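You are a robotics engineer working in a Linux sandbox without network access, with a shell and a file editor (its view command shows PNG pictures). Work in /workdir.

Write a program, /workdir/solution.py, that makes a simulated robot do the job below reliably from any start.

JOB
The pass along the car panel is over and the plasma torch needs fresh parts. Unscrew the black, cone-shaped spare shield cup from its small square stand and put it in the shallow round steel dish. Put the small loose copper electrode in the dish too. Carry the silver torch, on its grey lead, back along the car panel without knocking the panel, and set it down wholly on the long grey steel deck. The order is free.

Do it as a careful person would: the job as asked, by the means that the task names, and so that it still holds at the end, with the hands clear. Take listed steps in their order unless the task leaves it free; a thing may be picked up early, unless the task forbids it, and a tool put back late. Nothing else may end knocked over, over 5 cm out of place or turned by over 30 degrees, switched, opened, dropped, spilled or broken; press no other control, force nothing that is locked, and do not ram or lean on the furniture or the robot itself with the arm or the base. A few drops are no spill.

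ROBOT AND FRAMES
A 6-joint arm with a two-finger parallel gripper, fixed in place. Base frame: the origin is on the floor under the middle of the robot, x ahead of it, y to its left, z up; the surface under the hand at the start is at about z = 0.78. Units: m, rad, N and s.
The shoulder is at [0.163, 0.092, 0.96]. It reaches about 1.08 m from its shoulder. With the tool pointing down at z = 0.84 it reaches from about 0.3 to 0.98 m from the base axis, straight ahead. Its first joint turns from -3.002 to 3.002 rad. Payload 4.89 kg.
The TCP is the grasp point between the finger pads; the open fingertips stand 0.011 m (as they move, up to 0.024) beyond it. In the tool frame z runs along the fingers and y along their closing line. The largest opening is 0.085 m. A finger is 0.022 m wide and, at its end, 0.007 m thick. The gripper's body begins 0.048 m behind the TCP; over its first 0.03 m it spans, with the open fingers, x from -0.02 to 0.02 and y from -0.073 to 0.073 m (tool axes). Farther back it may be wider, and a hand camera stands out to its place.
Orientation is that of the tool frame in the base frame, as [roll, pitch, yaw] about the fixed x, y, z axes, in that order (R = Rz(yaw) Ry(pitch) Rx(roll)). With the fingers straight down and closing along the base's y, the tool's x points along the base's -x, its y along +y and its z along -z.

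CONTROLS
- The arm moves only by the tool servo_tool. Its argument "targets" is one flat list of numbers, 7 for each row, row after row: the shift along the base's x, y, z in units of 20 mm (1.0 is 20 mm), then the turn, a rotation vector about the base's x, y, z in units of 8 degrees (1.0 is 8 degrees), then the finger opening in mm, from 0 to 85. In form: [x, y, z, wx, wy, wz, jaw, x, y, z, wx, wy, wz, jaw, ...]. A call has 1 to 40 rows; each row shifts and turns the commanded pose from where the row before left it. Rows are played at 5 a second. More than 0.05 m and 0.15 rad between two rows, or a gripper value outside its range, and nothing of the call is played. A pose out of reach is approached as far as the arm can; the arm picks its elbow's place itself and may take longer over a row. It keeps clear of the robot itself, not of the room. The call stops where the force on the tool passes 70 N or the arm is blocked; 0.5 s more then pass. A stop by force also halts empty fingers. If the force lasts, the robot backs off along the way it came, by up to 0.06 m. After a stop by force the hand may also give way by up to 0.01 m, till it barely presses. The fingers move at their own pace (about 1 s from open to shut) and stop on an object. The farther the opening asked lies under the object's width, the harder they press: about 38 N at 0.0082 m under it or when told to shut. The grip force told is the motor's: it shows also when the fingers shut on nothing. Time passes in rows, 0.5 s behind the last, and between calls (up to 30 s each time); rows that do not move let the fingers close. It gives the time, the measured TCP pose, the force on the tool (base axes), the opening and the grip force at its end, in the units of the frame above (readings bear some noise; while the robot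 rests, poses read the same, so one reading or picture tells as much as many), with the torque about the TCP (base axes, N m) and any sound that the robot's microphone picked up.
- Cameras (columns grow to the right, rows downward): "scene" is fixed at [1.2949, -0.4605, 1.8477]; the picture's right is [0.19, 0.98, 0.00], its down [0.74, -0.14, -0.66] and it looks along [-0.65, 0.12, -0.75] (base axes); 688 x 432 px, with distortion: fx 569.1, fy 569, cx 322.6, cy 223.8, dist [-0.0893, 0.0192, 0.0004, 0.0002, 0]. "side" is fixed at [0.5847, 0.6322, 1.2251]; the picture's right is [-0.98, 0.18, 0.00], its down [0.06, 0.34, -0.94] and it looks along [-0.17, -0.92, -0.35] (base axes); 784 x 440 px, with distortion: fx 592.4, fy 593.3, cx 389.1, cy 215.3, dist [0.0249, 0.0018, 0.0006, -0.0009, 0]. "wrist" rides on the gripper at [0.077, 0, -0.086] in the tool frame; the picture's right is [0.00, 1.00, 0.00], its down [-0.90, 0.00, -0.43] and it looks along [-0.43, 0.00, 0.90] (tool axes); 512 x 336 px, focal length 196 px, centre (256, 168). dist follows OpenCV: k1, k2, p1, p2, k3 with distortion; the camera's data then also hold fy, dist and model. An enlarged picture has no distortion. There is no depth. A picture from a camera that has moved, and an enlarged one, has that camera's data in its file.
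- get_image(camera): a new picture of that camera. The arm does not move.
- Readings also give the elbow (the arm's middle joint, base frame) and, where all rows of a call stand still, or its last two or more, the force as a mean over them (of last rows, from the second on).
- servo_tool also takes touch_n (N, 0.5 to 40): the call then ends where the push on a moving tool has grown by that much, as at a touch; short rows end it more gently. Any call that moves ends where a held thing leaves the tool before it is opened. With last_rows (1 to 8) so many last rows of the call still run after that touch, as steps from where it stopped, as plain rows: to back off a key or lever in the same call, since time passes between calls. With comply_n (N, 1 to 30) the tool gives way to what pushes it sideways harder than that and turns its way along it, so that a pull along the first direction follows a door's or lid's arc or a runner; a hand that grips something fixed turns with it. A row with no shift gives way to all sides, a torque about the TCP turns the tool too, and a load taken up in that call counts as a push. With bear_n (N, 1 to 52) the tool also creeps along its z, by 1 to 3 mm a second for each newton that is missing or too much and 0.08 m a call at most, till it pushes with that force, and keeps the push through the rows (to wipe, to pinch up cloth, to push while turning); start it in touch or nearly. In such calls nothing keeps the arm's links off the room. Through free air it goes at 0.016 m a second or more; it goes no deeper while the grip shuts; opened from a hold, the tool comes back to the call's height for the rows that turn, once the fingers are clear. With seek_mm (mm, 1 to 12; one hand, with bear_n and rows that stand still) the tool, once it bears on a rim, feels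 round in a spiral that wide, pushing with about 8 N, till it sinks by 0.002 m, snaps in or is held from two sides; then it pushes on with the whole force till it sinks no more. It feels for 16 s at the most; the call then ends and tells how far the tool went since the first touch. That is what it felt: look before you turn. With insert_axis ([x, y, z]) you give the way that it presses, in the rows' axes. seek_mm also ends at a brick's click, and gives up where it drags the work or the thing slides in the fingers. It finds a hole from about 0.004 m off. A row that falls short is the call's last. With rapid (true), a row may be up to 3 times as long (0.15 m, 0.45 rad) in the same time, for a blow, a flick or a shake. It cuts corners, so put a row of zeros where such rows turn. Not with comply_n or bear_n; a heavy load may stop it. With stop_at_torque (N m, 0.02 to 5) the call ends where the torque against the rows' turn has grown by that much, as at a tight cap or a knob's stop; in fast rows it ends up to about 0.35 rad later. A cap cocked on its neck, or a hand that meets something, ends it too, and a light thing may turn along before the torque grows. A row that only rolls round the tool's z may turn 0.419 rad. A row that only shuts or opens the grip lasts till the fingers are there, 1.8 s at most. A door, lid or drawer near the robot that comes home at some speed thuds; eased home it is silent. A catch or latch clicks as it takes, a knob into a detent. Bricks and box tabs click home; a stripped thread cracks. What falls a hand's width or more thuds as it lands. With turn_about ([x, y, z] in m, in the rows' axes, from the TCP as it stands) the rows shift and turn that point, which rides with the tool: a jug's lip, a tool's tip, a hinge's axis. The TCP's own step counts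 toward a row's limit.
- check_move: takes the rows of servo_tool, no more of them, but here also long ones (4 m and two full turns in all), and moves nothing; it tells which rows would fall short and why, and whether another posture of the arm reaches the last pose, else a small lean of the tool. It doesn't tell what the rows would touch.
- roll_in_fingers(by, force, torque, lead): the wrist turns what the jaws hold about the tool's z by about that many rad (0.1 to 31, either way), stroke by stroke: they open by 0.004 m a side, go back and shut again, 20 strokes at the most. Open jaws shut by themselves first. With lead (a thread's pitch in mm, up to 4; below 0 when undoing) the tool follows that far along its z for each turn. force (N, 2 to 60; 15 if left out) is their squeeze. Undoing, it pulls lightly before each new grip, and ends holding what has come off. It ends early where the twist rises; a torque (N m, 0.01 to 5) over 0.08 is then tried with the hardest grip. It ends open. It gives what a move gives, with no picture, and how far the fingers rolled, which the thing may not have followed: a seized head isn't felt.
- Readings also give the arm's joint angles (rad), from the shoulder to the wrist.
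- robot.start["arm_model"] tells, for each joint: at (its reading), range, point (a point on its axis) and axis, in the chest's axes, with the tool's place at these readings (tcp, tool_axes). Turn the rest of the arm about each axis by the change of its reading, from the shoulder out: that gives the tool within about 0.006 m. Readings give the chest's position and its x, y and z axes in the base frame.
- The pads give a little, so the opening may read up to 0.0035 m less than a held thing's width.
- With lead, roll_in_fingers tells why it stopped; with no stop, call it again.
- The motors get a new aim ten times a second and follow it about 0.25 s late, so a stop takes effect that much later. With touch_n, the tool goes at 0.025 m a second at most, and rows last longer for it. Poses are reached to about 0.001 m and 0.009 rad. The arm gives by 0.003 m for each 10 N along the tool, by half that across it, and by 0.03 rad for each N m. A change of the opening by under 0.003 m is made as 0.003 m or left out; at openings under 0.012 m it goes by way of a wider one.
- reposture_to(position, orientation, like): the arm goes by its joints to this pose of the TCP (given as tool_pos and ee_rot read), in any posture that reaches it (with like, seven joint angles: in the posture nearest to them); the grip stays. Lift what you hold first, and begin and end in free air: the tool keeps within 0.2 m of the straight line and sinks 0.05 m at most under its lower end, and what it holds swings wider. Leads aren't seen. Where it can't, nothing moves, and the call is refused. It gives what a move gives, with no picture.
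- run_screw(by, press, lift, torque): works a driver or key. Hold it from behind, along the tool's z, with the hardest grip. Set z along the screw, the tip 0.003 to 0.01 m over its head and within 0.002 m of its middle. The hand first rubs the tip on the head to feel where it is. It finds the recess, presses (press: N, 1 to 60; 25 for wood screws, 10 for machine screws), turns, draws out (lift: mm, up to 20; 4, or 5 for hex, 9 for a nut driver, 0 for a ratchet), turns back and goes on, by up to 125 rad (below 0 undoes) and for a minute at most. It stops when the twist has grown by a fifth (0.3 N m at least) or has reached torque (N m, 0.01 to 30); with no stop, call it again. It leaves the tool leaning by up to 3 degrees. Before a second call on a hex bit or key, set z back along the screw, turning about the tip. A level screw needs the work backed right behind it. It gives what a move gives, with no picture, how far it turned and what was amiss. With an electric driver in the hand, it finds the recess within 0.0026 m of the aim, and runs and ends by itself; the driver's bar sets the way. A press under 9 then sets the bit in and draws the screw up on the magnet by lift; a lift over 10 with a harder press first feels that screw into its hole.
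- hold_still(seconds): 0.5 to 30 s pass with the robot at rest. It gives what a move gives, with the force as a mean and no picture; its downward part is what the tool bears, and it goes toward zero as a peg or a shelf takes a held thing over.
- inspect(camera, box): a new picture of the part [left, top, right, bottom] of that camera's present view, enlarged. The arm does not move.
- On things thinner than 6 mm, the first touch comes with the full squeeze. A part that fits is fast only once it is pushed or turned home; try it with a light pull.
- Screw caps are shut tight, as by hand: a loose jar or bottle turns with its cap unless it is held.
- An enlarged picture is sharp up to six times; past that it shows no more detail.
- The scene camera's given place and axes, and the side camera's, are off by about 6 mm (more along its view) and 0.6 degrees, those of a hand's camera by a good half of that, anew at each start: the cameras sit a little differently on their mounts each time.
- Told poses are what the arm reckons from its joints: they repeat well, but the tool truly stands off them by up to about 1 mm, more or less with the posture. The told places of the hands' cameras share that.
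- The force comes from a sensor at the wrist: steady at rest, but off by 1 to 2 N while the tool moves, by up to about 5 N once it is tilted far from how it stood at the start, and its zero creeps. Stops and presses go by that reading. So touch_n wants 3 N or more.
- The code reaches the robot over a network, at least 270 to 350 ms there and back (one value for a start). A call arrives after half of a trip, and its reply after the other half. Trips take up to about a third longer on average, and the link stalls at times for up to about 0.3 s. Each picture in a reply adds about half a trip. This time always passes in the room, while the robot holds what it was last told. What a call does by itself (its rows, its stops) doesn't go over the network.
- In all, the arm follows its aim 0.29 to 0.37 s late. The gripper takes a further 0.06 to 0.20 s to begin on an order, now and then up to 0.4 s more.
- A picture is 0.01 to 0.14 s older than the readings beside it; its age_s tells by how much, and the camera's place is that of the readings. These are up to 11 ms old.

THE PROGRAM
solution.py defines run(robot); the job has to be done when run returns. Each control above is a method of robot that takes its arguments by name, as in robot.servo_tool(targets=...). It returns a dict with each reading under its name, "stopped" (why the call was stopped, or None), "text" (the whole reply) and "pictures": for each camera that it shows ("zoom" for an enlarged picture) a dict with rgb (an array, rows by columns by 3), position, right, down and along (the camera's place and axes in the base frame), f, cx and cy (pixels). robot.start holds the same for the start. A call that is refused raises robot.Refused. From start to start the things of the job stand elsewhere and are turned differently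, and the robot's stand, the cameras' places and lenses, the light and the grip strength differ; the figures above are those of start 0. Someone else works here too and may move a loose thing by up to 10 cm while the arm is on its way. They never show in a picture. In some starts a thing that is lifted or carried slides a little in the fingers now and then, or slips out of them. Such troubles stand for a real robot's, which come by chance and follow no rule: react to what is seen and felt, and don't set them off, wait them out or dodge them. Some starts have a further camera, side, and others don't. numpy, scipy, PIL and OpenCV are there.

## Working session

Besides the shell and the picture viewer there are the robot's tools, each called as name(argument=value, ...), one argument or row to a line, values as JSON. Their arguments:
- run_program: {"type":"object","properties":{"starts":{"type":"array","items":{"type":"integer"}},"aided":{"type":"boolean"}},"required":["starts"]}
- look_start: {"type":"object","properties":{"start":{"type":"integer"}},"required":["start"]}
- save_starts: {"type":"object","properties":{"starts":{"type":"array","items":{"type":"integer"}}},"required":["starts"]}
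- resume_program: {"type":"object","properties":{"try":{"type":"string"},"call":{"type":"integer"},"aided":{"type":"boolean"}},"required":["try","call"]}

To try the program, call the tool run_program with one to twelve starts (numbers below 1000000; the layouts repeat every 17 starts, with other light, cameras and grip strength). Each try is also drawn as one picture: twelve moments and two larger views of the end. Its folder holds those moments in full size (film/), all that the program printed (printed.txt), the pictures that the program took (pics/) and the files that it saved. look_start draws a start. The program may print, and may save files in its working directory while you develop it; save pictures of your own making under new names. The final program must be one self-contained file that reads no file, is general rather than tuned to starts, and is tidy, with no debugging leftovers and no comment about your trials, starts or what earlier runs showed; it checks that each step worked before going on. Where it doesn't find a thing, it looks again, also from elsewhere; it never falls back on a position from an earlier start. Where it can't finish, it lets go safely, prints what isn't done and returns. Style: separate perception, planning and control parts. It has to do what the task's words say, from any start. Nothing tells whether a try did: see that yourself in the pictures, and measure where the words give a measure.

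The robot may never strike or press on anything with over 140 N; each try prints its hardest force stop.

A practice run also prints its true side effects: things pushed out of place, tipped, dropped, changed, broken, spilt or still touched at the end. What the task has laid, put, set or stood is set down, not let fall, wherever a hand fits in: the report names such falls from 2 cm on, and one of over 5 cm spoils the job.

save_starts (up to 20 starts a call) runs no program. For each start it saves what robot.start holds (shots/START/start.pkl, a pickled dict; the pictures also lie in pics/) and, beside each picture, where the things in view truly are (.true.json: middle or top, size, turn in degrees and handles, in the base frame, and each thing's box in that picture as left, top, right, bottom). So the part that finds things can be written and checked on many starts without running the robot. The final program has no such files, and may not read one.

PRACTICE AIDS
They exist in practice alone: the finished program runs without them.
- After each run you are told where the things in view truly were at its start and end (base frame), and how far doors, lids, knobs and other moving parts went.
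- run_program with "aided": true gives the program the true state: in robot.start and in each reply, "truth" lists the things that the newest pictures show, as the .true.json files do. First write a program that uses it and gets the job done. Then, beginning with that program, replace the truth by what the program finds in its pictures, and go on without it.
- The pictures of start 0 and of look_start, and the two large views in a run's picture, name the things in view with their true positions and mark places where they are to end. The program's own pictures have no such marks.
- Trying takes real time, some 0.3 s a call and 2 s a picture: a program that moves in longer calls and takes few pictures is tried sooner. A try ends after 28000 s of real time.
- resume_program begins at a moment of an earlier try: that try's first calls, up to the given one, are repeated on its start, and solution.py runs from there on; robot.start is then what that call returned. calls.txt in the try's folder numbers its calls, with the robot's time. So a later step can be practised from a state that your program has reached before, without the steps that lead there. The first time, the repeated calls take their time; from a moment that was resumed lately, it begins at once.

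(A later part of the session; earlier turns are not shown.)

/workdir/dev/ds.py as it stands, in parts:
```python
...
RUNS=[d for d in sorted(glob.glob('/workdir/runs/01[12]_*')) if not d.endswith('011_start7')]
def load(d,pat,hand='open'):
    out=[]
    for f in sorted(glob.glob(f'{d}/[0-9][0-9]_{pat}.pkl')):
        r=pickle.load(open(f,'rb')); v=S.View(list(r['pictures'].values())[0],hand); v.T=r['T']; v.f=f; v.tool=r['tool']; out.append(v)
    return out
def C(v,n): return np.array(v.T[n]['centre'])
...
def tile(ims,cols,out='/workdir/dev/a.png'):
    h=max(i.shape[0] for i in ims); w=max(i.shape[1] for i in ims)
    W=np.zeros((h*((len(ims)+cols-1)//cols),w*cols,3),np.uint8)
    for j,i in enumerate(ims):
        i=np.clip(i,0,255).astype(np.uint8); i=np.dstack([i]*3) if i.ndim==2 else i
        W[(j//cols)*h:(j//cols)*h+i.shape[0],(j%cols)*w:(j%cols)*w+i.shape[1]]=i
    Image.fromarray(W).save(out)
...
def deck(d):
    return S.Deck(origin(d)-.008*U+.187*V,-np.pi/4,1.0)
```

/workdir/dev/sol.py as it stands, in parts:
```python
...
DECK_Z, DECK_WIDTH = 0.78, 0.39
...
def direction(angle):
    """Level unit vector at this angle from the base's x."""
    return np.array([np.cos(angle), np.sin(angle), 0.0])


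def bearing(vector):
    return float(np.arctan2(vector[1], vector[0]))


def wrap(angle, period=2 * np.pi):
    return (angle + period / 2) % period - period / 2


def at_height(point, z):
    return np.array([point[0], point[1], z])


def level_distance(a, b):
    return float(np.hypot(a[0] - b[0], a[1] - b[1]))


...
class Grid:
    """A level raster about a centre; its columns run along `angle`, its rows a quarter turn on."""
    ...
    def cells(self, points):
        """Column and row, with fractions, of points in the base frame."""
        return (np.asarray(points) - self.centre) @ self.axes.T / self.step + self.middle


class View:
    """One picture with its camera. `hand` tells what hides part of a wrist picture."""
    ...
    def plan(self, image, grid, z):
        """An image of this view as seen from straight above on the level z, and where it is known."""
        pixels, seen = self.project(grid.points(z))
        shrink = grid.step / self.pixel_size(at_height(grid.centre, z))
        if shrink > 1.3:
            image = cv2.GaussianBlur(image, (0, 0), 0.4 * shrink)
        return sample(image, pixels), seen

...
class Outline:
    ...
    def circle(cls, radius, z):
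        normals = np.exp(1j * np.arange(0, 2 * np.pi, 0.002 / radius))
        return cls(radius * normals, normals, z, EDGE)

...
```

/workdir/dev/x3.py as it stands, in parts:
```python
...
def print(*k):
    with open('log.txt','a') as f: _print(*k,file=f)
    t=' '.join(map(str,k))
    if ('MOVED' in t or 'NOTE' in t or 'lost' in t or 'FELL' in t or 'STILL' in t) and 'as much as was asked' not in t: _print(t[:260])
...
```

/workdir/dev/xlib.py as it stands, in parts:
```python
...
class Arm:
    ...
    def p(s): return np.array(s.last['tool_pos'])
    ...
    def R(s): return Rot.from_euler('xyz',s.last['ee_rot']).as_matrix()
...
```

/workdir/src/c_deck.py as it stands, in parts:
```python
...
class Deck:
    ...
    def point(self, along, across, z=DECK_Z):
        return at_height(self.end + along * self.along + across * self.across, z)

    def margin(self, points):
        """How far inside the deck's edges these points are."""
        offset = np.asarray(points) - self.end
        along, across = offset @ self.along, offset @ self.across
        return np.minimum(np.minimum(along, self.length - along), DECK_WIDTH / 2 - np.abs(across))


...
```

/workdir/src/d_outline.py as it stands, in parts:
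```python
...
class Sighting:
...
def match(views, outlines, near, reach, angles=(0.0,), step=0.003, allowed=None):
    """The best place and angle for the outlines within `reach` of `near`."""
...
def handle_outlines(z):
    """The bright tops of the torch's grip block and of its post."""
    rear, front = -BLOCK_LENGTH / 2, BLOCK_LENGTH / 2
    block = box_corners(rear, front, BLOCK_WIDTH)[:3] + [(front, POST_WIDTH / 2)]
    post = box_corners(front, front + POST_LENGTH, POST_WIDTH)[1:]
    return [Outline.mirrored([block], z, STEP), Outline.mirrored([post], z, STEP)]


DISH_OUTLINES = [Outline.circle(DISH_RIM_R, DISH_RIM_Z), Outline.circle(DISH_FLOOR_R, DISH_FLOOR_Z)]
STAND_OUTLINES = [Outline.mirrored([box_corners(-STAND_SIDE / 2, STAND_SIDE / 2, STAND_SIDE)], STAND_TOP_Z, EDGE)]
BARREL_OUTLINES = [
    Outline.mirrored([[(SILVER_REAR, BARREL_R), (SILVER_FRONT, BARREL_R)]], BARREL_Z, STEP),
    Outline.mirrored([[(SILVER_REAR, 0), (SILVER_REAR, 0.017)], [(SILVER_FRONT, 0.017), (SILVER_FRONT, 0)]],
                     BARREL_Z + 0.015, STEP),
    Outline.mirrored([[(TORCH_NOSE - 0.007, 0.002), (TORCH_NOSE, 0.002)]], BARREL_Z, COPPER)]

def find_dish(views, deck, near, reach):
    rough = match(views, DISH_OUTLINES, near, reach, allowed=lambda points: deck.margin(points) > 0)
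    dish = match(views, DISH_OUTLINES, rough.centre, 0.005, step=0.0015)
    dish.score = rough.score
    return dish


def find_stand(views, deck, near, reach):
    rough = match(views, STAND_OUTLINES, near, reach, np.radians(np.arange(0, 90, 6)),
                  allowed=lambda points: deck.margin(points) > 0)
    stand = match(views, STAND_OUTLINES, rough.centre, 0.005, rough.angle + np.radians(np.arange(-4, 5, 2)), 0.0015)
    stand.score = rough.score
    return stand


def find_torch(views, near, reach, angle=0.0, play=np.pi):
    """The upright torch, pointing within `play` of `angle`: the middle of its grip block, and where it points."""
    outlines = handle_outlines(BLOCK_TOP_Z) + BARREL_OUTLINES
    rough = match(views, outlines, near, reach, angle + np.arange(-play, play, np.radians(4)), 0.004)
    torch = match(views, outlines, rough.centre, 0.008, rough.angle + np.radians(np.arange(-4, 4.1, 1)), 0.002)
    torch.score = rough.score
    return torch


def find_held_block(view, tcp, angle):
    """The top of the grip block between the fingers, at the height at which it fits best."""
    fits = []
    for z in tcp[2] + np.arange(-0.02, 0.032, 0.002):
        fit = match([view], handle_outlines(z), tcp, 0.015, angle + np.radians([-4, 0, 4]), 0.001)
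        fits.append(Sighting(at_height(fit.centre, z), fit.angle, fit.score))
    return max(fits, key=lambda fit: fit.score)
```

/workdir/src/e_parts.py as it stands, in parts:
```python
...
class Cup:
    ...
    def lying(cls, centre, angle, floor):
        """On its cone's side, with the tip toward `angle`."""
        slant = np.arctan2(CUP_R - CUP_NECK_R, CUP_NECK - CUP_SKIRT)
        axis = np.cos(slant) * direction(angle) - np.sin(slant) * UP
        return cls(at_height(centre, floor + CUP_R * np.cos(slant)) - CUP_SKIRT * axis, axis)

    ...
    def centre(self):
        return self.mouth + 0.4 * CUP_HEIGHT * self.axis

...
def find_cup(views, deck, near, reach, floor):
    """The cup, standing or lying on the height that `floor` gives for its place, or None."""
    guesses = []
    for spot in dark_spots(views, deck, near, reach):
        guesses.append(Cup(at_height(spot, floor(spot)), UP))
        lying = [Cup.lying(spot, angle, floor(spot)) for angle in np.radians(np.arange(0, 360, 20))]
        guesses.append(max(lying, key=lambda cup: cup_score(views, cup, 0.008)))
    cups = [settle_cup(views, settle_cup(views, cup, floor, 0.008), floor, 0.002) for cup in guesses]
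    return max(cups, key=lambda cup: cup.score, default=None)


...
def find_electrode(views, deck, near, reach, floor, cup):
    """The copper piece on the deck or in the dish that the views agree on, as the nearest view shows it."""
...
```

```bash
cd /workdir && python3 - <<'E'
import pickle,numpy as np
for s in (0,5):
    r=pickle.load(open(f'shots/{s}/start.pkl','rb'))
    print({k:v for k,v in r.items() if k not in('pictures','text','arm_model','truth')}); print(r['arm_model'] if s==0 else r['arm_model']['joints'][0] if 'joints' in r['arm_model'] else '')
    print({k:(v if k!='rgb' else v.shape) for k,v in r['pictures']['wrist'].items()})
E
sed -n 1,3p runs/012_start12/calls.txt | cut -c1-300; grep -h "mean" -r runs/00*/printed.txt | head -3 | cut -c1-400; grep -h NOTE runs/012_start12/log.txt | cut -c1-250; grep -h "cup up\|turned\|c touch\|e touch\|e grip" runs/012_start{12,16,20}/log.txt
```

```text
{'stopped': None, 'time': 0.0, 'tool_pos': [0.5155, -0.309, 1.0822], 'ee_rot': [-3.142, 0.0, 3.142], 'ft_force': [0.0, 0.0, 0.0], 'ft_torque': [0.0, 0.0, 0.0], 'finger_gap': 0.085, 'grip_force': 0.0, 'joint angles': [-0.841, 0.108, 0.0, 1.611, 1.719, 1.571, -0.841], 'elbow': [0.0959, -0.03, 1.3818], 'chest position': [0.0, 0.0, 0.9599], 'chest axes': [[1.0, 0.0, 0.0], [0.0, 1.0, 0.0], [0.0, 0.0, 1.0]]}
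{'at': [-0.84212, 0.10873, 0.0, 1.61059, 1.7195, 1.5708, -0.84177], 'range': [[-2.96706, 2.96706], [-1.65806, 1.95477], [0.0, 0.0], [0.03491, 2.86234], [-1.15192, 4.76475], [-2.96706, 2.96706], [-3.05433, 3.05433]], 'point': [[0.06, 0.0, 0.0], [0.163, 0.0919, 0.0], [0.163, 0.0919, 0.0], [0.096, -0.0298, 0.4225], [0.3541, -0.319, 0.3645], [0.4489, -0.2344, 0.3645], [0.5155, -0.309, 0.2645]], 'axis': [[0.0, 0.0, 1.0], [0.746, 0.6659, 0.0], [0.0, 0.0, 0.0], [0.746, 0.6659, 0.0], [-0.746, -0.6659, 0.0], [-0.6659, 0.746, -0.0001], [0.0001, -0.0001, -1.0]], 'slides': [False, False, False, False, False, False, False], 'tcp': [0.5155, -0.309, 0.1224], 'tool_axes': [[-1.0, 0.0002, -0.0001], [0.0002, 1.0, -0.0001], [0.0001, -0.0001, -1.0]]}
{'position': array([ 0.4391, -0.3088,  1.1674]), 'right': array([1.e-04, 1.e+00, 6.e-04]), 'down': array([ 9.023e-01, -3.000e-04,  4.312e-01]), 'along': array([ 4.312e-01,  5.000e-04, -9.023e-01]), 'f': 195.8, 'cx': 256.0, 'cy': 168.0, 'age_s': 0.126, 'rgb': (336, 512, 3)}
{'stopped': None, 'time': 0.0, 'tool_pos': [0.3996, 0.1831, 1.1433], 'ee_rot': [3.14, 0.002, -3.142], 'ft_force': [0.0, 0.0, 0.0], 'ft_torque': [0.0, 0.0, 0.0], 'finger_gap': 0.0851, 'grip_force': 0.1, 'joint angles': [0.14, -0.311, 0.0, 1.831, 1.52, 1.571, 0.14], 'elbow': [-0.0699, -0.0112, 1.3649], 'chest position': [-0.0, -0.0001, 0.9599], 'chest axes': [[1.0, 0.0, 0.0], [0.0, 1.0, 0.0], [0.0, 0.0, 1.0]]}

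{'position': array([0.3225, 0.1834, 1.228 ]), 'right': array([-1.2e-03,  1.0e+00, -1.0e-04]), 'down': array([0.9024, 0.0011, 0.4308]), 'along': array([ 4.308e-01,  4.000e-04, -9.024e-01]), 'f': 195.8, 'cx': 256.0, 'cy': 168.0, 'age_s': 0.108, 'rgb': (336, 512, 3)}
1 2.6 s servo_tool
2 2.9 s get_image
3 5.5 s servo_tool
       ['mean force: [-5.59, -0.11, 31.87]', "joints allow a turn about the tool's z of: [2.618, -3.316]"]
       ['mean force: [0.67, 0.21, 1.29]']
       ['mean force: [-0.67, -0.58, 1.09]', "joints allow a turn about the tool's z of: [5.585, -0.349]"]
   NOTE 36.7 [0.1321, 0.1898, 0.8189] [-0.1, 0.4, 1.2] 0.0124 ["stopped in row 1: the force on the tool changed by as much as was asked; the commanded pose now lies on the row's line, as far along as the tool got"]
   NOTE 106.3 [0.1779, 0.1896, 0.8236] [0.2, 0.2, 1.1] 0.05 ["stopped in row 1: the force on the tool changed by as much as was asked; the commanded pose now lies on the row's line, as far along as the tool got"]
   NOTE 164.8 [0.4407, 0.1719, 0.9511] [-2.7, 0.2, -12.5] 0.0364 ["stopped in row 2: the force on the tool changed by as much as was asked; the commanded pose now lies on the row's line, as far along as the tool got"]
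e grip 27.1 [0.2635, 0.2717, 0.8051] [0.5, 0.0, 1.0] 0.0124 36.4 | [0.2638, 0.2712, 0.785] 95.0 2 0.779
e touch 36.7 [0.1321, 0.1898, 0.8189] [-0.1, 0.4, 1.2] 0.0124 35.6 | [0.1322, 0.1892, 0.799] 90.0 1 0.794
turned 69.2 [0.275, 0.0694, 0.8296] [-7.0, -0.6, 37.8] 0.05 34.8 | [0.2737, 0.0704, 0.841] 62.0 0 0.804
turned 90.2 [0.2727, 0.0704, 0.8347] [-1.6, 1.3, 7.1] 0.05 34.6 | [0.2729, 0.0697, 0.842] -10.0 0 0.805
cup up 94.5 [0.2727, 0.0701, 0.8442] [0.4, -0.1, -1.1] 0.05 35.1 | [0.2729, 0.0697, 0.852] -9.0 0 0.814
c touch 106.3 [0.1779, 0.1896, 0.8236] [0.2, 0.2, 1.1] 0.05 35.3 | [0.1782, 0.1885, 0.831] -68.0 0 0.794
e grip 31.0 [0.1053, 0.1835, 0.806] [-0.2, 0.2, -0.2] 0.0129 21.8 | [0.1054, 0.1836, 0.785] 83.0 2 0.779
e touch 40.9 [0.1625, 0.2355, 0.8195] [0.2, 0.4, -1.1] 0.0129 21.6 | [0.1626, 0.2352, 0.799] 90.0 1 0.794
turned 73.7 [0.2397, 0.1072, 0.8292] [-7.6, 0.7, 40.5] 0.0496 21.9 | [0.2397, 0.1072, 0.841] 62.0 0 0.804
turned 94.8 [0.239, 0.1068, 0.8338] [0.8, 1.2, 6.4] 0.05 21.8 | [0.2397, 0.1072, 0.842] -11.0 0 0.805
cup up 101.0 [0.2385, 0.1061, 0.8445] [0.1, 0.2, -1.4] 0.05 21.8 | [0.239, 0.1065, 0.852] -11.0 0 0.815
c touch 112.8 [0.2078, 0.2338, 0.8227] [0.1, 0.0, -1.0] 0.05 21.9 | [0.2079, 0.2338, 0.831] -73.0 0 0.794
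e grip 27.4 [0.4567, 0.1156, 0.8056] [0.8, 0.3, 0.2] 0.0124 35.1 | [0.4568, 0.115, 0.785] -31.0 2 0.779
e touch 38.4 [0.2488, 0.3294, 0.8194] [0.4, -0.7, 0.7] 0.0124 34.5 | [0.2482, 0.3292, 0.799] -90.0 2 0.794
turned 70.1 [0.2411, 0.0984, 0.8295] [-5.8, 2.9, 40.2] 0.0496 34.3 | [0.2411, 0.0987, 0.841] 62.0 0 0.804
turned 91.0 [0.2411, 0.0976, 0.8351] [0.7, -2.2, 6.5] 0.05 34.4 | [0.2404, 0.098, 0.842] -10.0 0 0.805
cup up 96.9 [0.2409, 0.0974, 0.8472] [0.0, -0.2, 2.9] 0.0456 31.4 | [0.2404, 0.098, 0.842] -11.0 0 0.805
c touch 111.0 [0.2309, 0.2102, 0.8551] [-3.3, 0.9, 5.6] 0.04 24.1 | [0.2312, 0.209, 0.842] -84.0 0 0.804
```

```bash
cd /workdir && cat >> src/c_deck.py <<'E'


def stands_out(view, grid, on_deck):
    """Where a view differs from the deck's smooth shading, and where it shows the deck's level."""
    light, seen = view.plan(view.light, grid, DECK_Z)
    colour, _ = view.plan(view.rgb, grid, DECK_Z)
    seen &= on_deck
    x, y = np.meshgrid(grid.xs, grid.ys)
    terms = np.stack([x ** i * y ** j for i in range(4) for j in range(4 - i)], -1)
    rest = light - np.median(light[seen]) if seen.any() else light
    for limit in (0.5, 0.35, 0.25):
        plain = seen & (np.abs(rest) < limit)
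        rest = light - terms @ np.linalg.lstsq(terms[plain], light[plain], rcond=None)[0]
    return (np.abs(rest) > 0.3) | (np.ptp(colour, axis=2) > 0.3 * (colour.mean(2) + 20)), seen


def find_clutter(views, deck, known):
    """Discs (x, y, radius, top) over whatever stands on the deck apart from the known discs."""
    grid = Grid(deck.point(deck.length / 2, 0), (deck.length / 2, DECK_WIDTH / 2), 0.005, deck.angle)
    points = grid.points(DECK_Z)
    on_deck = deck.margin(points) > 0.012
    odd, count = np.zeros(grid.shape), np.zeros(grid.shape)
    for view in views:
        differs, seen = stands_out(view, grid, on_deck)
        odd, count = odd + (differs & seen), count + seen
    taken = (odd >= 2) & (odd > 0.6 * count)
    for x, y, radius in known:
        taken &= np.hypot(points[..., 0] - x, points[..., 1] - y) > radius
    taken = cv2.morphologyEx(taken.astype(np.uint8), cv2.MORPH_CLOSE, np.ones((3, 3), np.uint8))
    _, labels, stats, _ = cv2.connectedComponentsWithStats(taken)
    taken &= stats[labels, cv2.CC_STAT_AREA] >= 10
    bulky = cv2.dilate(cv2.erode(taken, np.ones((5, 5), np.uint8)), np.ones((9, 9), np.uint8))
    rows, columns = np.nonzero(taken)
    tops = DECK_Z + np.where(bulky[rows, columns], 0.07, 0.02)
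    return np.column_stack([points[rows, columns, :2], np.full(len(rows), grid.step / 2), tops])
E
cat > dev/t_cl.py <<'E'
from ds import *
ims=[]
for d in RUNS[:18]:
    k=deck(d); vs=load(d,'sweep')+load(d,'deck'); v=vs[-2]
    known=[(*C(v,D)[:2],.088),(*C(v,K)[:2],.06),(*C(v,E)[:2],.025)]
    cl=S.find_clutter(vs,k,known); g=S.Grid(k.point(.5,0),(.52,.2),.002,k.angle)
    a,sa=vs[-2].plan(vs[-2].rgb,g,.78); b,sb=vs[-1].plan(vs[-1].rgb,g,.78); im=np.where((sa&(g.xs<-.15))[...,None],a,b).copy()
    for x,y,r,t in cl:
        c=g.cells([x,y,0]).astype(int); cv2.circle(im,(int(c[0]),int(c[1])),0,(255,0,0) if t>.82 else (0,255,0),-1)
    ims.append(im)
tile(ims,3)
E
cd dev && python3 t_cl.py
```

```text
(no output)
```

View /workdir/dev/a.png

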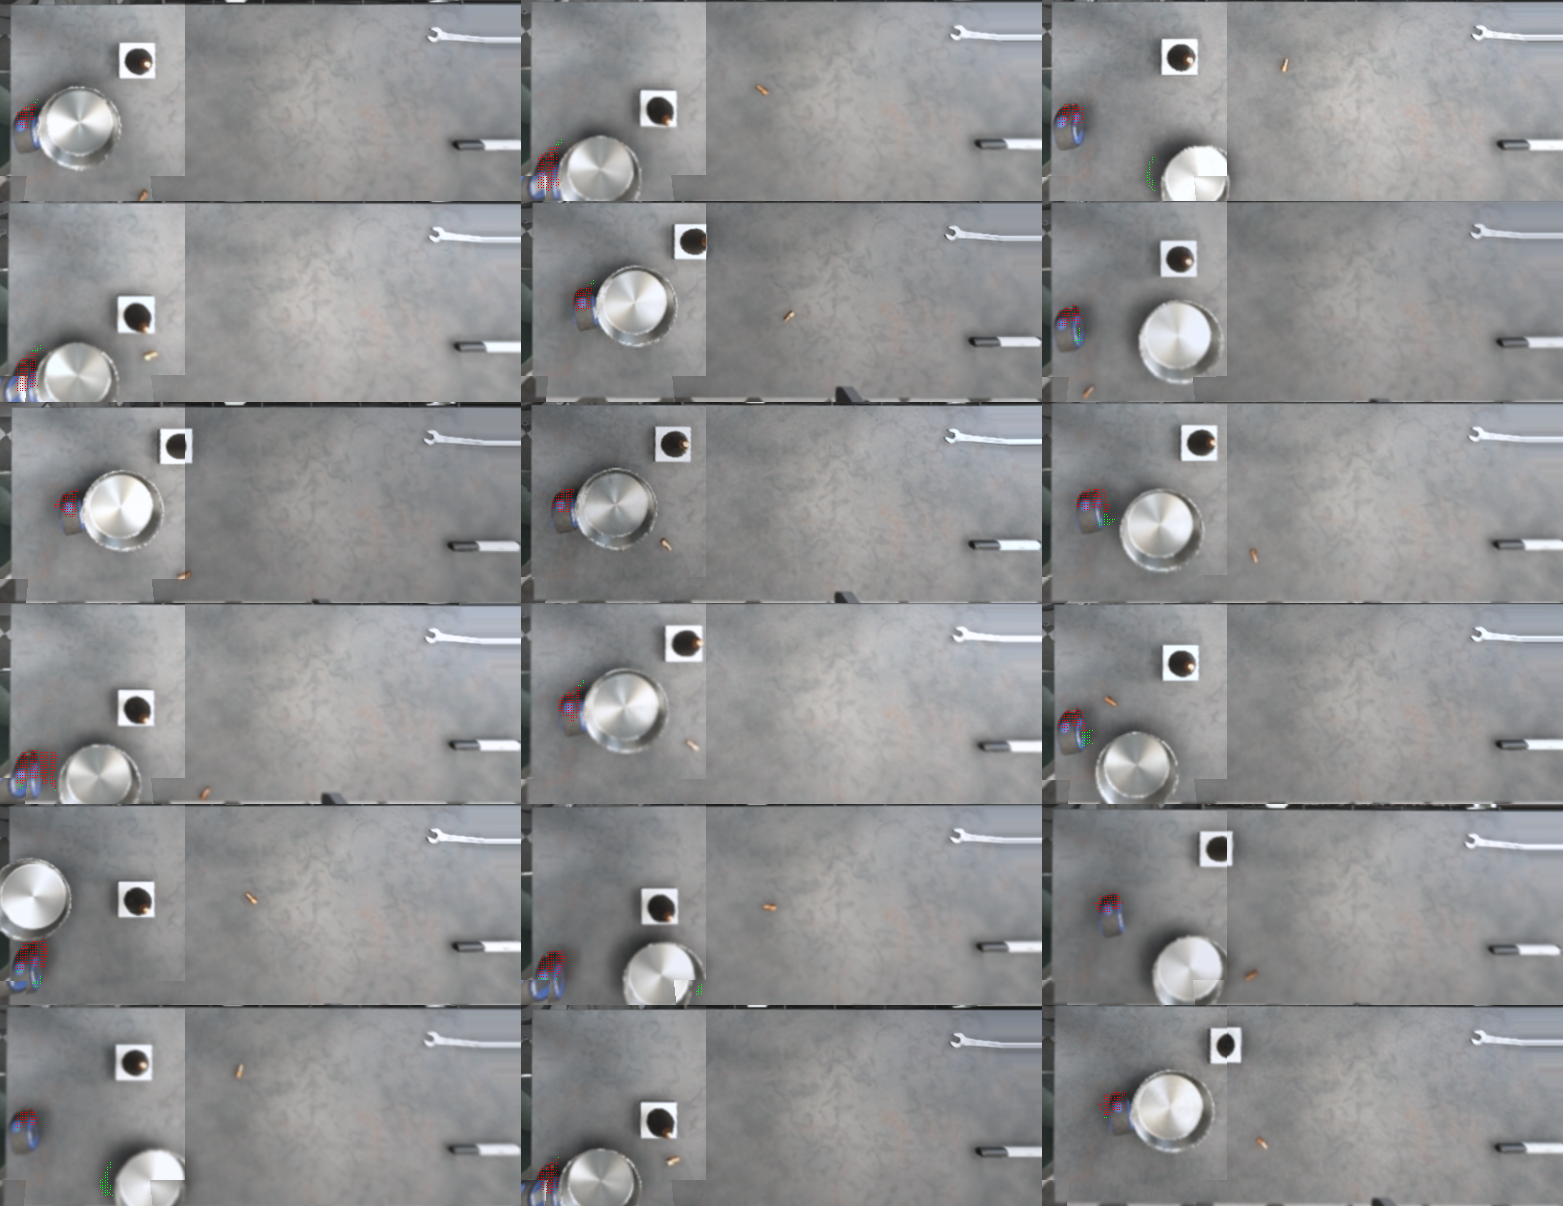

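```bash
cd /workdir && python3 - <<'E'
s=open('src/c_deck.py').read()
s=s.replace("(np.abs(rest) > 0.3) |","(np.abs(rest) > 0.25) |")
s=s.replace("taken = (odd >= 2) & (odd > 0.6 * count)","taken = odd > 0.6 * count")
s=s.replace('''    rows, columns = np.nonzero(taken)
    tops = DECK_Z + np.where(bulky[rows, columns], 0.07, 0.02)
    return np.column_stack([points[rows, columns, :2], np.full(len(rows), grid.step / 2), tops])
''','''    sizes = np.where(bulky[taken > 0, None], [0.01, DECK_Z + 0.07], [0.003, DECK_Z + 0.02])
    return np.column_stack([points[taken > 0, :2], sizes])
''')
open('src/c_deck.py','w').write(s)
s=open('src/d_outline.py').read()
a=s.index("def find_dish"); b=s.index("def find_held_block")
s=s[:a]+'''def find_dish(views, deck, near, reach):
    rough = match(views, DISH_OUTLINES, near, reach, allowed=lambda points: deck.margin(points) > 0)
    if rough.score < 0.38:
        return None
    return match(views, DISH_OUTLINES, rough.centre, 0.005, step=0.0015)


def find_stand(views, near, reach):
    rough = match(views, STAND_OUTLINES, near, reach, np.radians(np.arange(0, 90, 6)))
    if rough.score < 0.45:
        return None
    return match(views, STAND_OUTLINES, rough.centre, 0.005, rough.angle + np.radians(np.arange(-4, 5, 2)), 0.0015)


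def find_torch(views, near, reach, angle=0.0, play=np.pi):
    """The upright torch, pointing within `play` of `angle`: the middle of its grip block, and where it points."""
    outlines = handle_outlines(BLOCK_TOP_Z) + BARREL_OUTLINES
    rough = match(views, outlines, near, reach, angle + np.arange(-play, play, np.radians(4)), 0.004)
    if rough.score < 0.45:
        return None
    return match(views, outlines, rough.centre, 0.008, rough.angle + np.radians(np.arange(-4, 4.1, 1)), 0.002)


'''+s[b:]
open('src/d_outline.py','w').write(s)
s=open('src/e_parts.py').read()
s=s.replace('''    return max(cups, key=lambda cup: cup.score, default=None)
''','''    return max((cup for cup in cups if cup.score > (0.3 if cup.upright else 0.38)),
               key=lambda cup: cup.score + 0.08 * cup.upright, default=None)
''')
open('src/e_parts.py','w').write(s)
E
cat > src/f_scene.py <<'E'


# ---------------------------------------------------------------------------------------------
# Perception: what is known of the things
# ---------------------------------------------------------------------------------------------
class Scene:
    """The latest sighting of each thing. The see_ methods update one and tell whether it was seen."""

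    def __init__(self, deck):
        self.deck = deck
        self.dish = self.stand = self.cup = self.electrode = self.torch = None
        self.cup_screwed_on = True
        self.clutter = np.zeros((0, 4))

    def floor(self, point):
        """The height on which a thing rests at this place."""
        if self.dish and level_distance(point, self.dish.centre) < DISH_RIM_R:
            return DISH_FLOOR_Z
        if self.stand and level_distance(point, self.stand.centre) < STAND_SIDE / 2:
            return STAND_TOP_Z
        return DECK_Z

    def _area(self, thing, reach):
        if thing is None or reach is None:
            return self.deck.point(self.deck.length / 2, 0), self.deck.length / 2 + 0.05
        return thing.centre, reach

    def _keep(self, name, sighting):
        if sighting is not None:
            setattr(self, name, sighting)
        return sighting is not None

    def see_dish(self, views, reach=None):
        return self._keep("dish", find_dish(views, self.deck, *self._area(self.dish, reach)))

    def see_stand(self, views, reach):
        return self._keep("stand", find_stand(views, self.stand.centre, reach))

    def see_cup(self, views, reach=None):
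        floor = (lambda point: STAND_TOP_Z) if self.cup_screwed_on else self.floor
        seen = self._keep("cup", find_cup(views, self.deck, *self._area(self.cup, reach), floor))
        if seen and self.cup_screwed_on:
            self.stand = find_stand(views, self.cup.centre, 0.012) or Sighting(self.cup.centre, self.deck.angle, 0.0)
        return seen

    def see_electrode(self, views, reach=None):
        near, reach = self._area(self.electrode, reach)
        return self._keep("electrode", find_electrode(views, self.deck, near, reach, self.floor, self.cup))

    def see_torch(self, views, reach, play):
        return self._keep("torch", find_torch(views, self.torch.centre, reach, self.torch.angle, play))

    def see_clutter(self, views):
        things = ((self.dish, DISH_RIM_R + 0.018), (self.stand, STAND_SIDE), (self.electrode, ELECTRODE_LENGTH))
        self.clutter = find_clutter(views, self.deck, [(*thing.centre[:2], r) for thing, r in things if thing])

    def in_dish(self, thing):
        return bool(thing and self.dish) and level_distance(thing.centre, self.dish.centre) < DISH_FLOOR_R - 0.003

    def torch_points(self):
        """Points along the torch's barrel, from its rear to its nose."""
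        return self.torch.centre + np.linspace(TORCH_REAR, TORCH_NOSE, 12)[:, None] * direction(self.torch.angle)

    def torch_on_deck(self):
        half_widths = np.linspace(TORCH_R, 0.01, 12)
        return bool(self.torch) and bool(np.all(self.deck.margin(self.torch_points()) > half_widths))

    def obstacles(self, *without):
        """Discs (x, y, radius, top) over the things, apart from the named ones."""
        def known(name):
            return None if name in without else getattr(self, name)

        discs = []
        if known("dish"):
            rim = [self.dish.centre + (DISH_RIM_R - 0.003) * direction(a) for a in np.radians(np.arange(0, 360, 6))]
            discs += [(*point[:2], 0.005, DISH_RIM_Z + 0.002) for point in rim]
        if known("stand"):
            discs += [(*self.stand.centre[:2], 0.047, STAND_TOP_Z), (*self.stand.centre[:2], CUP_R, STAND_PEG_Z)]
        if known("cup"):
            for height, radius in ((CUP_SKIRT, CUP_R), (0.042, 0.02), (CUP_HEIGHT, 0.012)):
                point = self.cup.mouth + height * self.cup.axis
                discs.append((*point[:2], radius, point[2] + (0 if self.cup.upright else radius)))
        if known("electrode"):
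            discs.append((*self.electrode.centre[:2], ELECTRODE_LENGTH / 2, self.electrode.centre[2] + ELECTRODE_R))
        if known("torch"):
            discs += [(*point[:2], TORCH_R, BARREL_Z + TORCH_R) for point in self.torch_points()]
            discs.append((*(self.torch.centre + 0.015 * direction(self.torch.angle))[:2], 0.042, BLOCK_TOP_Z))
        return np.vstack([self.clutter, np.reshape(discs, (-1, 4))])
E
cat > src/g_plan.py <<'E'


# ---------------------------------------------------------------------------------------------
# Planning. The hand points down; its heading is the way from the fingers to the camera.
# ---------------------------------------------------------------------------------------------
HOVER_Z, SURVEY_Z = DECK_Z + 0.14, DECK_Z + 0.36
FINGERTIP = 0.024
ELECTRODE_JAW, CUP_JAW, TORCH_JAW, OPEN_JAW = 0.04, 0.072, 0.07, 0.085
ELECTRODE_HANG, CUP_HANG = FINGERTIP + 0.0015, 0.0305
TORCH_GRIP_Z, TORCH_LOW, TORCH_HIGH = BLOCK_TOP_Z - 0.02, 0.018, 0.056


@dataclass
class Pose:
    position: np.ndarray
    heading: float


def clearance(pose, jaw, obstacles):
    """The least level distance from the hand to an obstacle that reaches up to it."""
    # Fingers, their links, the body and the camera: from and to along the heading, half width, underside.
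    parts = ((-0.011, 0.011, jaw / 2 + 0.01, -FINGERTIP), (-0.02, 0.02, jaw / 2 + 0.03, 0.015),
             (-0.04, 0.04, 0.073, PALM), (0.0, 0.11, 0.045, 0.06))
    offsets = obstacles[:, :2] - pose.position[:2]
    x, y = offsets @ direction(pose.heading)[:2], offsets @ direction(pose.heading + np.pi / 2)[:2]
    least = 1.0
    for rear, front, half, underside in parts:
        gaps = np.hypot(x - np.clip(x, rear, front), y - np.clip(y, -half, half)) - obstacles[:, 2]
        least = gaps[obstacles[:, 3] > pose.position[2] + underside - 0.003].min(initial=least)
    return float(least)


def gaps_to_line(start, end, obstacles):
    line, offsets = (end - start)[:2], obstacles[:, :2] - start[:2]
    nearest = np.clip(offsets @ line / (line @ line + 1e-12), 0, 1)[:, None] * line
    return np.linalg.norm(offsets - nearest, axis=1) - obstacles[:, 2]


def travel_height(start, end, hang, obstacles):
    """The lowest TCP height at which the hand, however turned, and what hangs under it pass over everything."""
    gaps = gaps_to_line(start, end, obstacles)
    undersides = np.select([gaps < 0.05, gaps < 0.085, gaps < 0.13], [-hang, 0.015, 0.06], 1.0)
    return float(np.max(obstacles[:, 3] - undersides, initial=DISH_RIM_Z + hang)) + 0.013


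def best_pose(choices, jaw, obstacles, reachable):
    """Of (pose, cost) pairs, the cheapest that the wrist reaches and that leaves room round the hand."""
    def total(choice):
        pose, cost = choice
        return cost - 400 * min(clearance(pose, jaw, obstacles), 0.012) - 0.2 * reachable(pose)

    return min((choice for choice in choices if reachable(choice[0]) > 0), key=total)[0]


def plan_electrode_grasp(scene, reachable):
    piece = scene.electrode
    position = at_height(piece.centre, scene.floor(piece.centre) + ELECTRODE_HANG)
    choices = [(Pose(position, piece.angle + half + skew), 3 * abs(skew))
               for half in (0, np.pi) for skew in np.radians(np.arange(-40, 41, 10))]
    return best_pose(choices, ELECTRODE_JAW, scene.obstacles("electrode"), reachable)


def plan_cup_grasp(scene, reachable):
    """A grasp across the skirt of the loose cup, standing or lying."""
    cup = scene.cup
    if cup.upright:
        position, headings = cup.mouth + CUP_HANG * UP, np.radians(np.arange(0, 360, 15))
    else:
        position = at_height(cup.mouth + 0.8 * CUP_SKIRT * cup.axis, scene.floor(cup.centre) + FINGERTIP + 0.002)
        headings = bearing(cup.axis) + np.array([0, np.pi])
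    choices = [(Pose(position, heading), 0.0) for heading in headings]
    return best_pose(choices, CUP_JAW, scene.obstacles("cup", "stand"), reachable)


def plan_drop(scene, name, hang, jaw, ahead, heading, reachable):
    """Where the TCP sets the named thing down in the dish, whose middle lies `ahead` of the TCP.

    The electrode goes to one side and the cup a little to the other, with the fingers beside both.
    """
    other = scene.cup if name == "electrode" else scene.electrode
    offset = 0.036 if name == "electrode" else 0.017 * scene.in_dish(other)
    choices = []
    for angle in heading + np.radians(np.arange(0, 360, 15)):
        for side in (-1, 1):
            middle = scene.dish.centre + side * offset * direction(angle)
            cost = abs(wrap(angle - heading)) / 3 + 0.3 * (side > 0)
            if scene.in_dish(other):
                cost -= 300 * level_distance(middle, other.centre)
            choices.append((Pose(at_height(middle - ahead * direction(angle), DISH_FLOOR_Z + hang), angle), cost))
    return best_pose(choices, jaw, scene.obstacles(name), reachable)


@dataclass
class TorchRoute:
    """The way from the pass line to the deck. Its points hold the torch's lift as their z."""
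    forward: np.ndarray
    heading: float
    points: list

    def ahead_of(self, point):
        """The points still to come from here, the first of them straight above."""
        progress = [p @ self.forward for p in self.points]
        lift = np.interp(point @ self.forward, progress, [p[2] for p in self.points])
        rest = [p for p, s in zip(self.points[:-1], progress) if s > point @ self.forward + 0.01]
        return [at_height(point, lift)] + rest + self.points[-1:]


def plan_torch_route(scene):
    """Low along the panel and a little off it till the nose is at the deck, then up and over to a free lane."""
    deck, torch = scene.deck, scene.torch
    forward = deck.across * np.sign((deck.end - torch.centre) @ deck.across)
    line = float((torch.centre - deck.end) @ deck.along)
    start = float((torch.centre - deck.end) @ forward)
    edge, rest = -DECK_WIDTH / 2, -(TORCH_REAR + TORCH_NOSE) / 2 + 0.015

    def point(along, ahead, lift=0.0):
        return at_height(deck.end + along * deck.along + ahead * forward, lift)

    def cost(lane):
        obstacles = scene.obstacles("torch")
        room = min(gaps_to_line(point(lane, rest), point(lane, rest + TORCH_NOSE), obstacles).min(initial=1.0),
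                   gaps_to_line(point(lane - 0.02, edge), point(lane, rest), obstacles).min(initial=1.0))
        return abs(lane - line - 0.09) - 20 * min(room, TORCH_R + 0.025)

    lane = min(line + np.arange(-0.05, 0.2, 0.01), key=cost)
    clear = line - 0.03
    return TorchRoute(forward, torch.angle, [
        point(clear, start + 0.05, TORCH_LOW),
        point(clear, (start + edge - TORCH_NOSE) / 2, TORCH_LOW),
        point(clear, edge - TORCH_NOSE - 0.02, TORCH_LOW),
        point(clear, edge - TORCH_NOSE + 0.01, TORCH_HIGH),
        point((clear + lane) / 2, edge - 0.05, TORCH_HIGH),
        point(lane, rest - 0.085, TORCH_HIGH),
        point(lane, rest, TORCH_HIGH)])
E
cat > src/h_arm.py <<'E'


# ---------------------------------------------------------------------------------------------
# Control: the arm
# ---------------------------------------------------------------------------------------------
class Setback(Exception):
    """A step did not work; the text tells what was seen or felt."""


def tool_rotation(heading, lean):
    ahead = direction(heading)
    return Rotation.from_matrix(np.column_stack([ahead, np.cross(-UP, ahead), -UP])) * Rotation.from_rotvec([0, lean, 0])


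class Arm:
    ROWS_PER_SECOND, SHIFT_UNIT, TURN_UNIT = 5, 0.02, np.radians(8)
    GIVE = 0.0004  # m along the tool for each N

    def __init__(self, robot):
        self.robot, self.reading = robot, robot.start
        self.jaw = min(self.gap, OPEN_JAW)
        model = robot.start["arm_model"]
        self.pivot = np.array(robot.start["chest position"]) + model["point"][0]
        self.sideways = float((np.array(model["tcp"]) - model["point"][0]) @ model["axis"][1])
        self.wrist_range = model["range"][-1][1]
        picture, inverse = robot.start["pictures"]["wrist"], self.rotation.inv()
        self.camera = dict(picture, position=inverse.apply(picture["position"] - self.position),
                           **{axis: inverse.apply(picture[axis]) for axis in ("right", "down", "along")})

    @property
    def position(self):
        return np.array(self.reading["tool_pos"])

    @property
    def rotation(self):
        return Rotation.from_euler("xyz", self.reading["ee_rot"])

    @property
    def heading(self):
        return bearing(self.rotation.apply([1, 0, 0]))

    @property
    def gap(self):
        return self.reading["finger_gap"]

    @property
    def upward_force(self):
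        return self.reading.get("mean force", self.reading["ft_force"])[2]

    def inward(self, point):
        """The heading at which the last joint is in the middle of its range."""
        offset = point - self.pivot
        return bearing(offset) - np.arcsin(self.sideways / max(np.hypot(*offset[:2]), 0.2)) + np.pi

    def reachable(self, pose):
        """How much further the last joint could safely turn at this pose; negative beyond that."""
        return self.wrist_range - 0.15 - abs(wrap(pose.heading - self.inward(pose.position)))

    def play(self, steps, **options):
        """Play (shift, turn) rows with the present jaw; returns why they were stopped, if they were."""
        rows = [[*np.divide(shift, self.SHIFT_UNIT), *np.divide(turn, self.TURN_UNIT), 1000 * self.jaw]
                for shift, turn in steps]
        for first in range(0, len(rows), 40):
            self.reading = self.robot.servo_tool(targets=np.ravel(rows[first:first + 40]).tolist(), **options)
            if self.reading["stopped"]:
                break
        return self.reading["stopped"]

    def wait(self, rows=2, **options):
        return self.play([(np.zeros(3), np.zeros(3))] * rows, **options)

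    def try_move(self, position, heading=None, lean=0.0, speed=0.2, **options):
        """Go straight there, turning the way that the last joint allows; returns why it stopped short, if it did."""
        start, shift = self.position, position - self.position
        first = self.inward(start) + wrap(self.heading - self.inward(start))
        last = self.inward(position) + wrap((self.heading if heading is None else heading) - self.inward(position))
        leaning = -np.arcsin(self.rotation.apply([1, 0, 0])[2]) * -1
        count = int(np.ceil(max(np.linalg.norm(shift) * self.ROWS_PER_SECOND / speed,
                                (abs(last - first) + abs(lean - leaning)) / 0.13, 1)))
        turns = [self.rotation] + [tool_rotation(first + (last - first) * share, leaning + (lean - leaning) * share)
                                   for share in np.arange(1, count + 1) / count]
        return self.play([(shift / count, (b * a.inv()).as_rotvec()) for a, b in zip(turns, turns[1:])], **options)

    def move(self, position, heading=None, lean=0.0, speed=0.2, **options):
        stopped = self.try_move(position, heading, lean, speed, **options)
        if stopped or np.linalg.norm(self.position - position) > 0.012:
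            raise Setback(f"the hand stopped short: {stopped or 'out of reach'}")

    def move_z(self, z, **options):
        self.move(at_height(self.position, z), **options)

    def lower_to_touch(self, z, force):
        """Go down slowly, to z at the lowest; tells whether something was touched."""
        stopped = self.try_move(at_height(self.position, z), speed=0.015, touch_n=force)
        return bool(stopped) and self.position[2] > z + 0.001

    def set_jaw(self, opening):
        self.jaw = opening
        self.wait(3)

    def twist(self, angle, press):
        """Turn anticlockwise about the fingers while bearing down, and take the load off again."""
        free = self.upward_force
        self.wait(8, bear_n=press)
        count = int(np.ceil(angle / np.radians(16)))
        stopped = self.play([(np.zeros(3), angle / count * UP)] * count, bear_n=press)
        for _ in range(4):
            excess = self.upward_force - free
            if excess > 1.5:
                self.play([(excess * self.GIVE / 2 * UP, np.zeros(3))] * 2 + [(np.zeros(3), np.zeros(3))] * 2)
        return stopped

    def _hand(self):
        if self.gap > 0.06:
            return "open"
        return "cup" if self.jaw == 0 and self.gap > 0.025 else "narrow"

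    def look(self, masked=True):
        return View(self.robot.get_image(camera="wrist")["pictures"]["wrist"], self._hand() if masked else None)

    def look_closely(self, point, half):
        """An enlarged wrist picture that reaches `half` to each side of the point."""
        camera, local = self.camera, self.rotation.inv().apply(point - self.position) - self.camera["position"]
        depth = local @ camera["along"]
        middle = camera["f"] * np.array([local @ camera["right"], local @ camera["down"]]) / depth
        size = np.array(camera["rgb"].shape[1::-1])
        reach = np.clip(camera["f"] * half / depth, 30, size[1] / 2) * size / size[1]
        middle = np.clip(middle + [camera["cx"], camera["cy"]], reach, size - reach)
        box = [int(value) for value in (*(middle - reach), *(middle + reach))]
        view = View(self.robot.inspect(camera="wrist", box=box)["pictures"]["zoom"], self._hand())
        return view
E
python3 - <<'E'
import pickle,glob,numpy as np
for f in ('07_ez','14_cz','08_elow'):
    r=pickle.load(open(f'/workdir/runs/012_start12/{f}.pkl','rb')); p=r['pictures']['zoom']; R=r['tool'][1]
    print({k:(np.round(v,3) if k!='rgb' else v.shape) for k,v in p.items()}, np.round(R.T@p['along'],3))
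E
```

```text
{'position': array([ 0.706, -0.037,  0.995]), 'right': array([-0.09 ,  0.996,  0.003]), 'down': array([0.897, 0.08 , 0.434]), 'along': array([ 0.432,  0.042, -0.901]), 'f': np.float64(747.5), 'cx': np.float64(259.8), 'cy': np.float64(244.4), 'age_s': np.float64(0.087), 'rgb': (336, 512, 3)} [-0.432  0.002  0.902]
{'position': array([ 0.592, -0.232,  1.005]), 'right': array([-0.706,  0.709, -0.004]), 'down': array([0.64 , 0.639, 0.427]), 'along': array([ 0.305,  0.299, -0.904]), 'f': np.float64(435.7), 'cx': np.float64(257.1), 'cy': np.float64(171.3), 'age_s': np.float64(0.092), 'rgb': (336, 512, 3)} [-0.431 -0.     0.902]
{'position': array([ 0.706, -0.038,  0.915]), 'right': array([-0.09 ,  0.996,  0.004]), 'down': array([0.898, 0.08 , 0.433]), 'along': array([ 0.431,  0.042, -0.901]), 'f': np.float64(842.4), 'cx': np.float64(258.2), 'cy': np.float64(94.9), 'age_s': np.float64(0.095), 'rgb': (336, 512, 3)} [-0.431 -0.     0.902]
```

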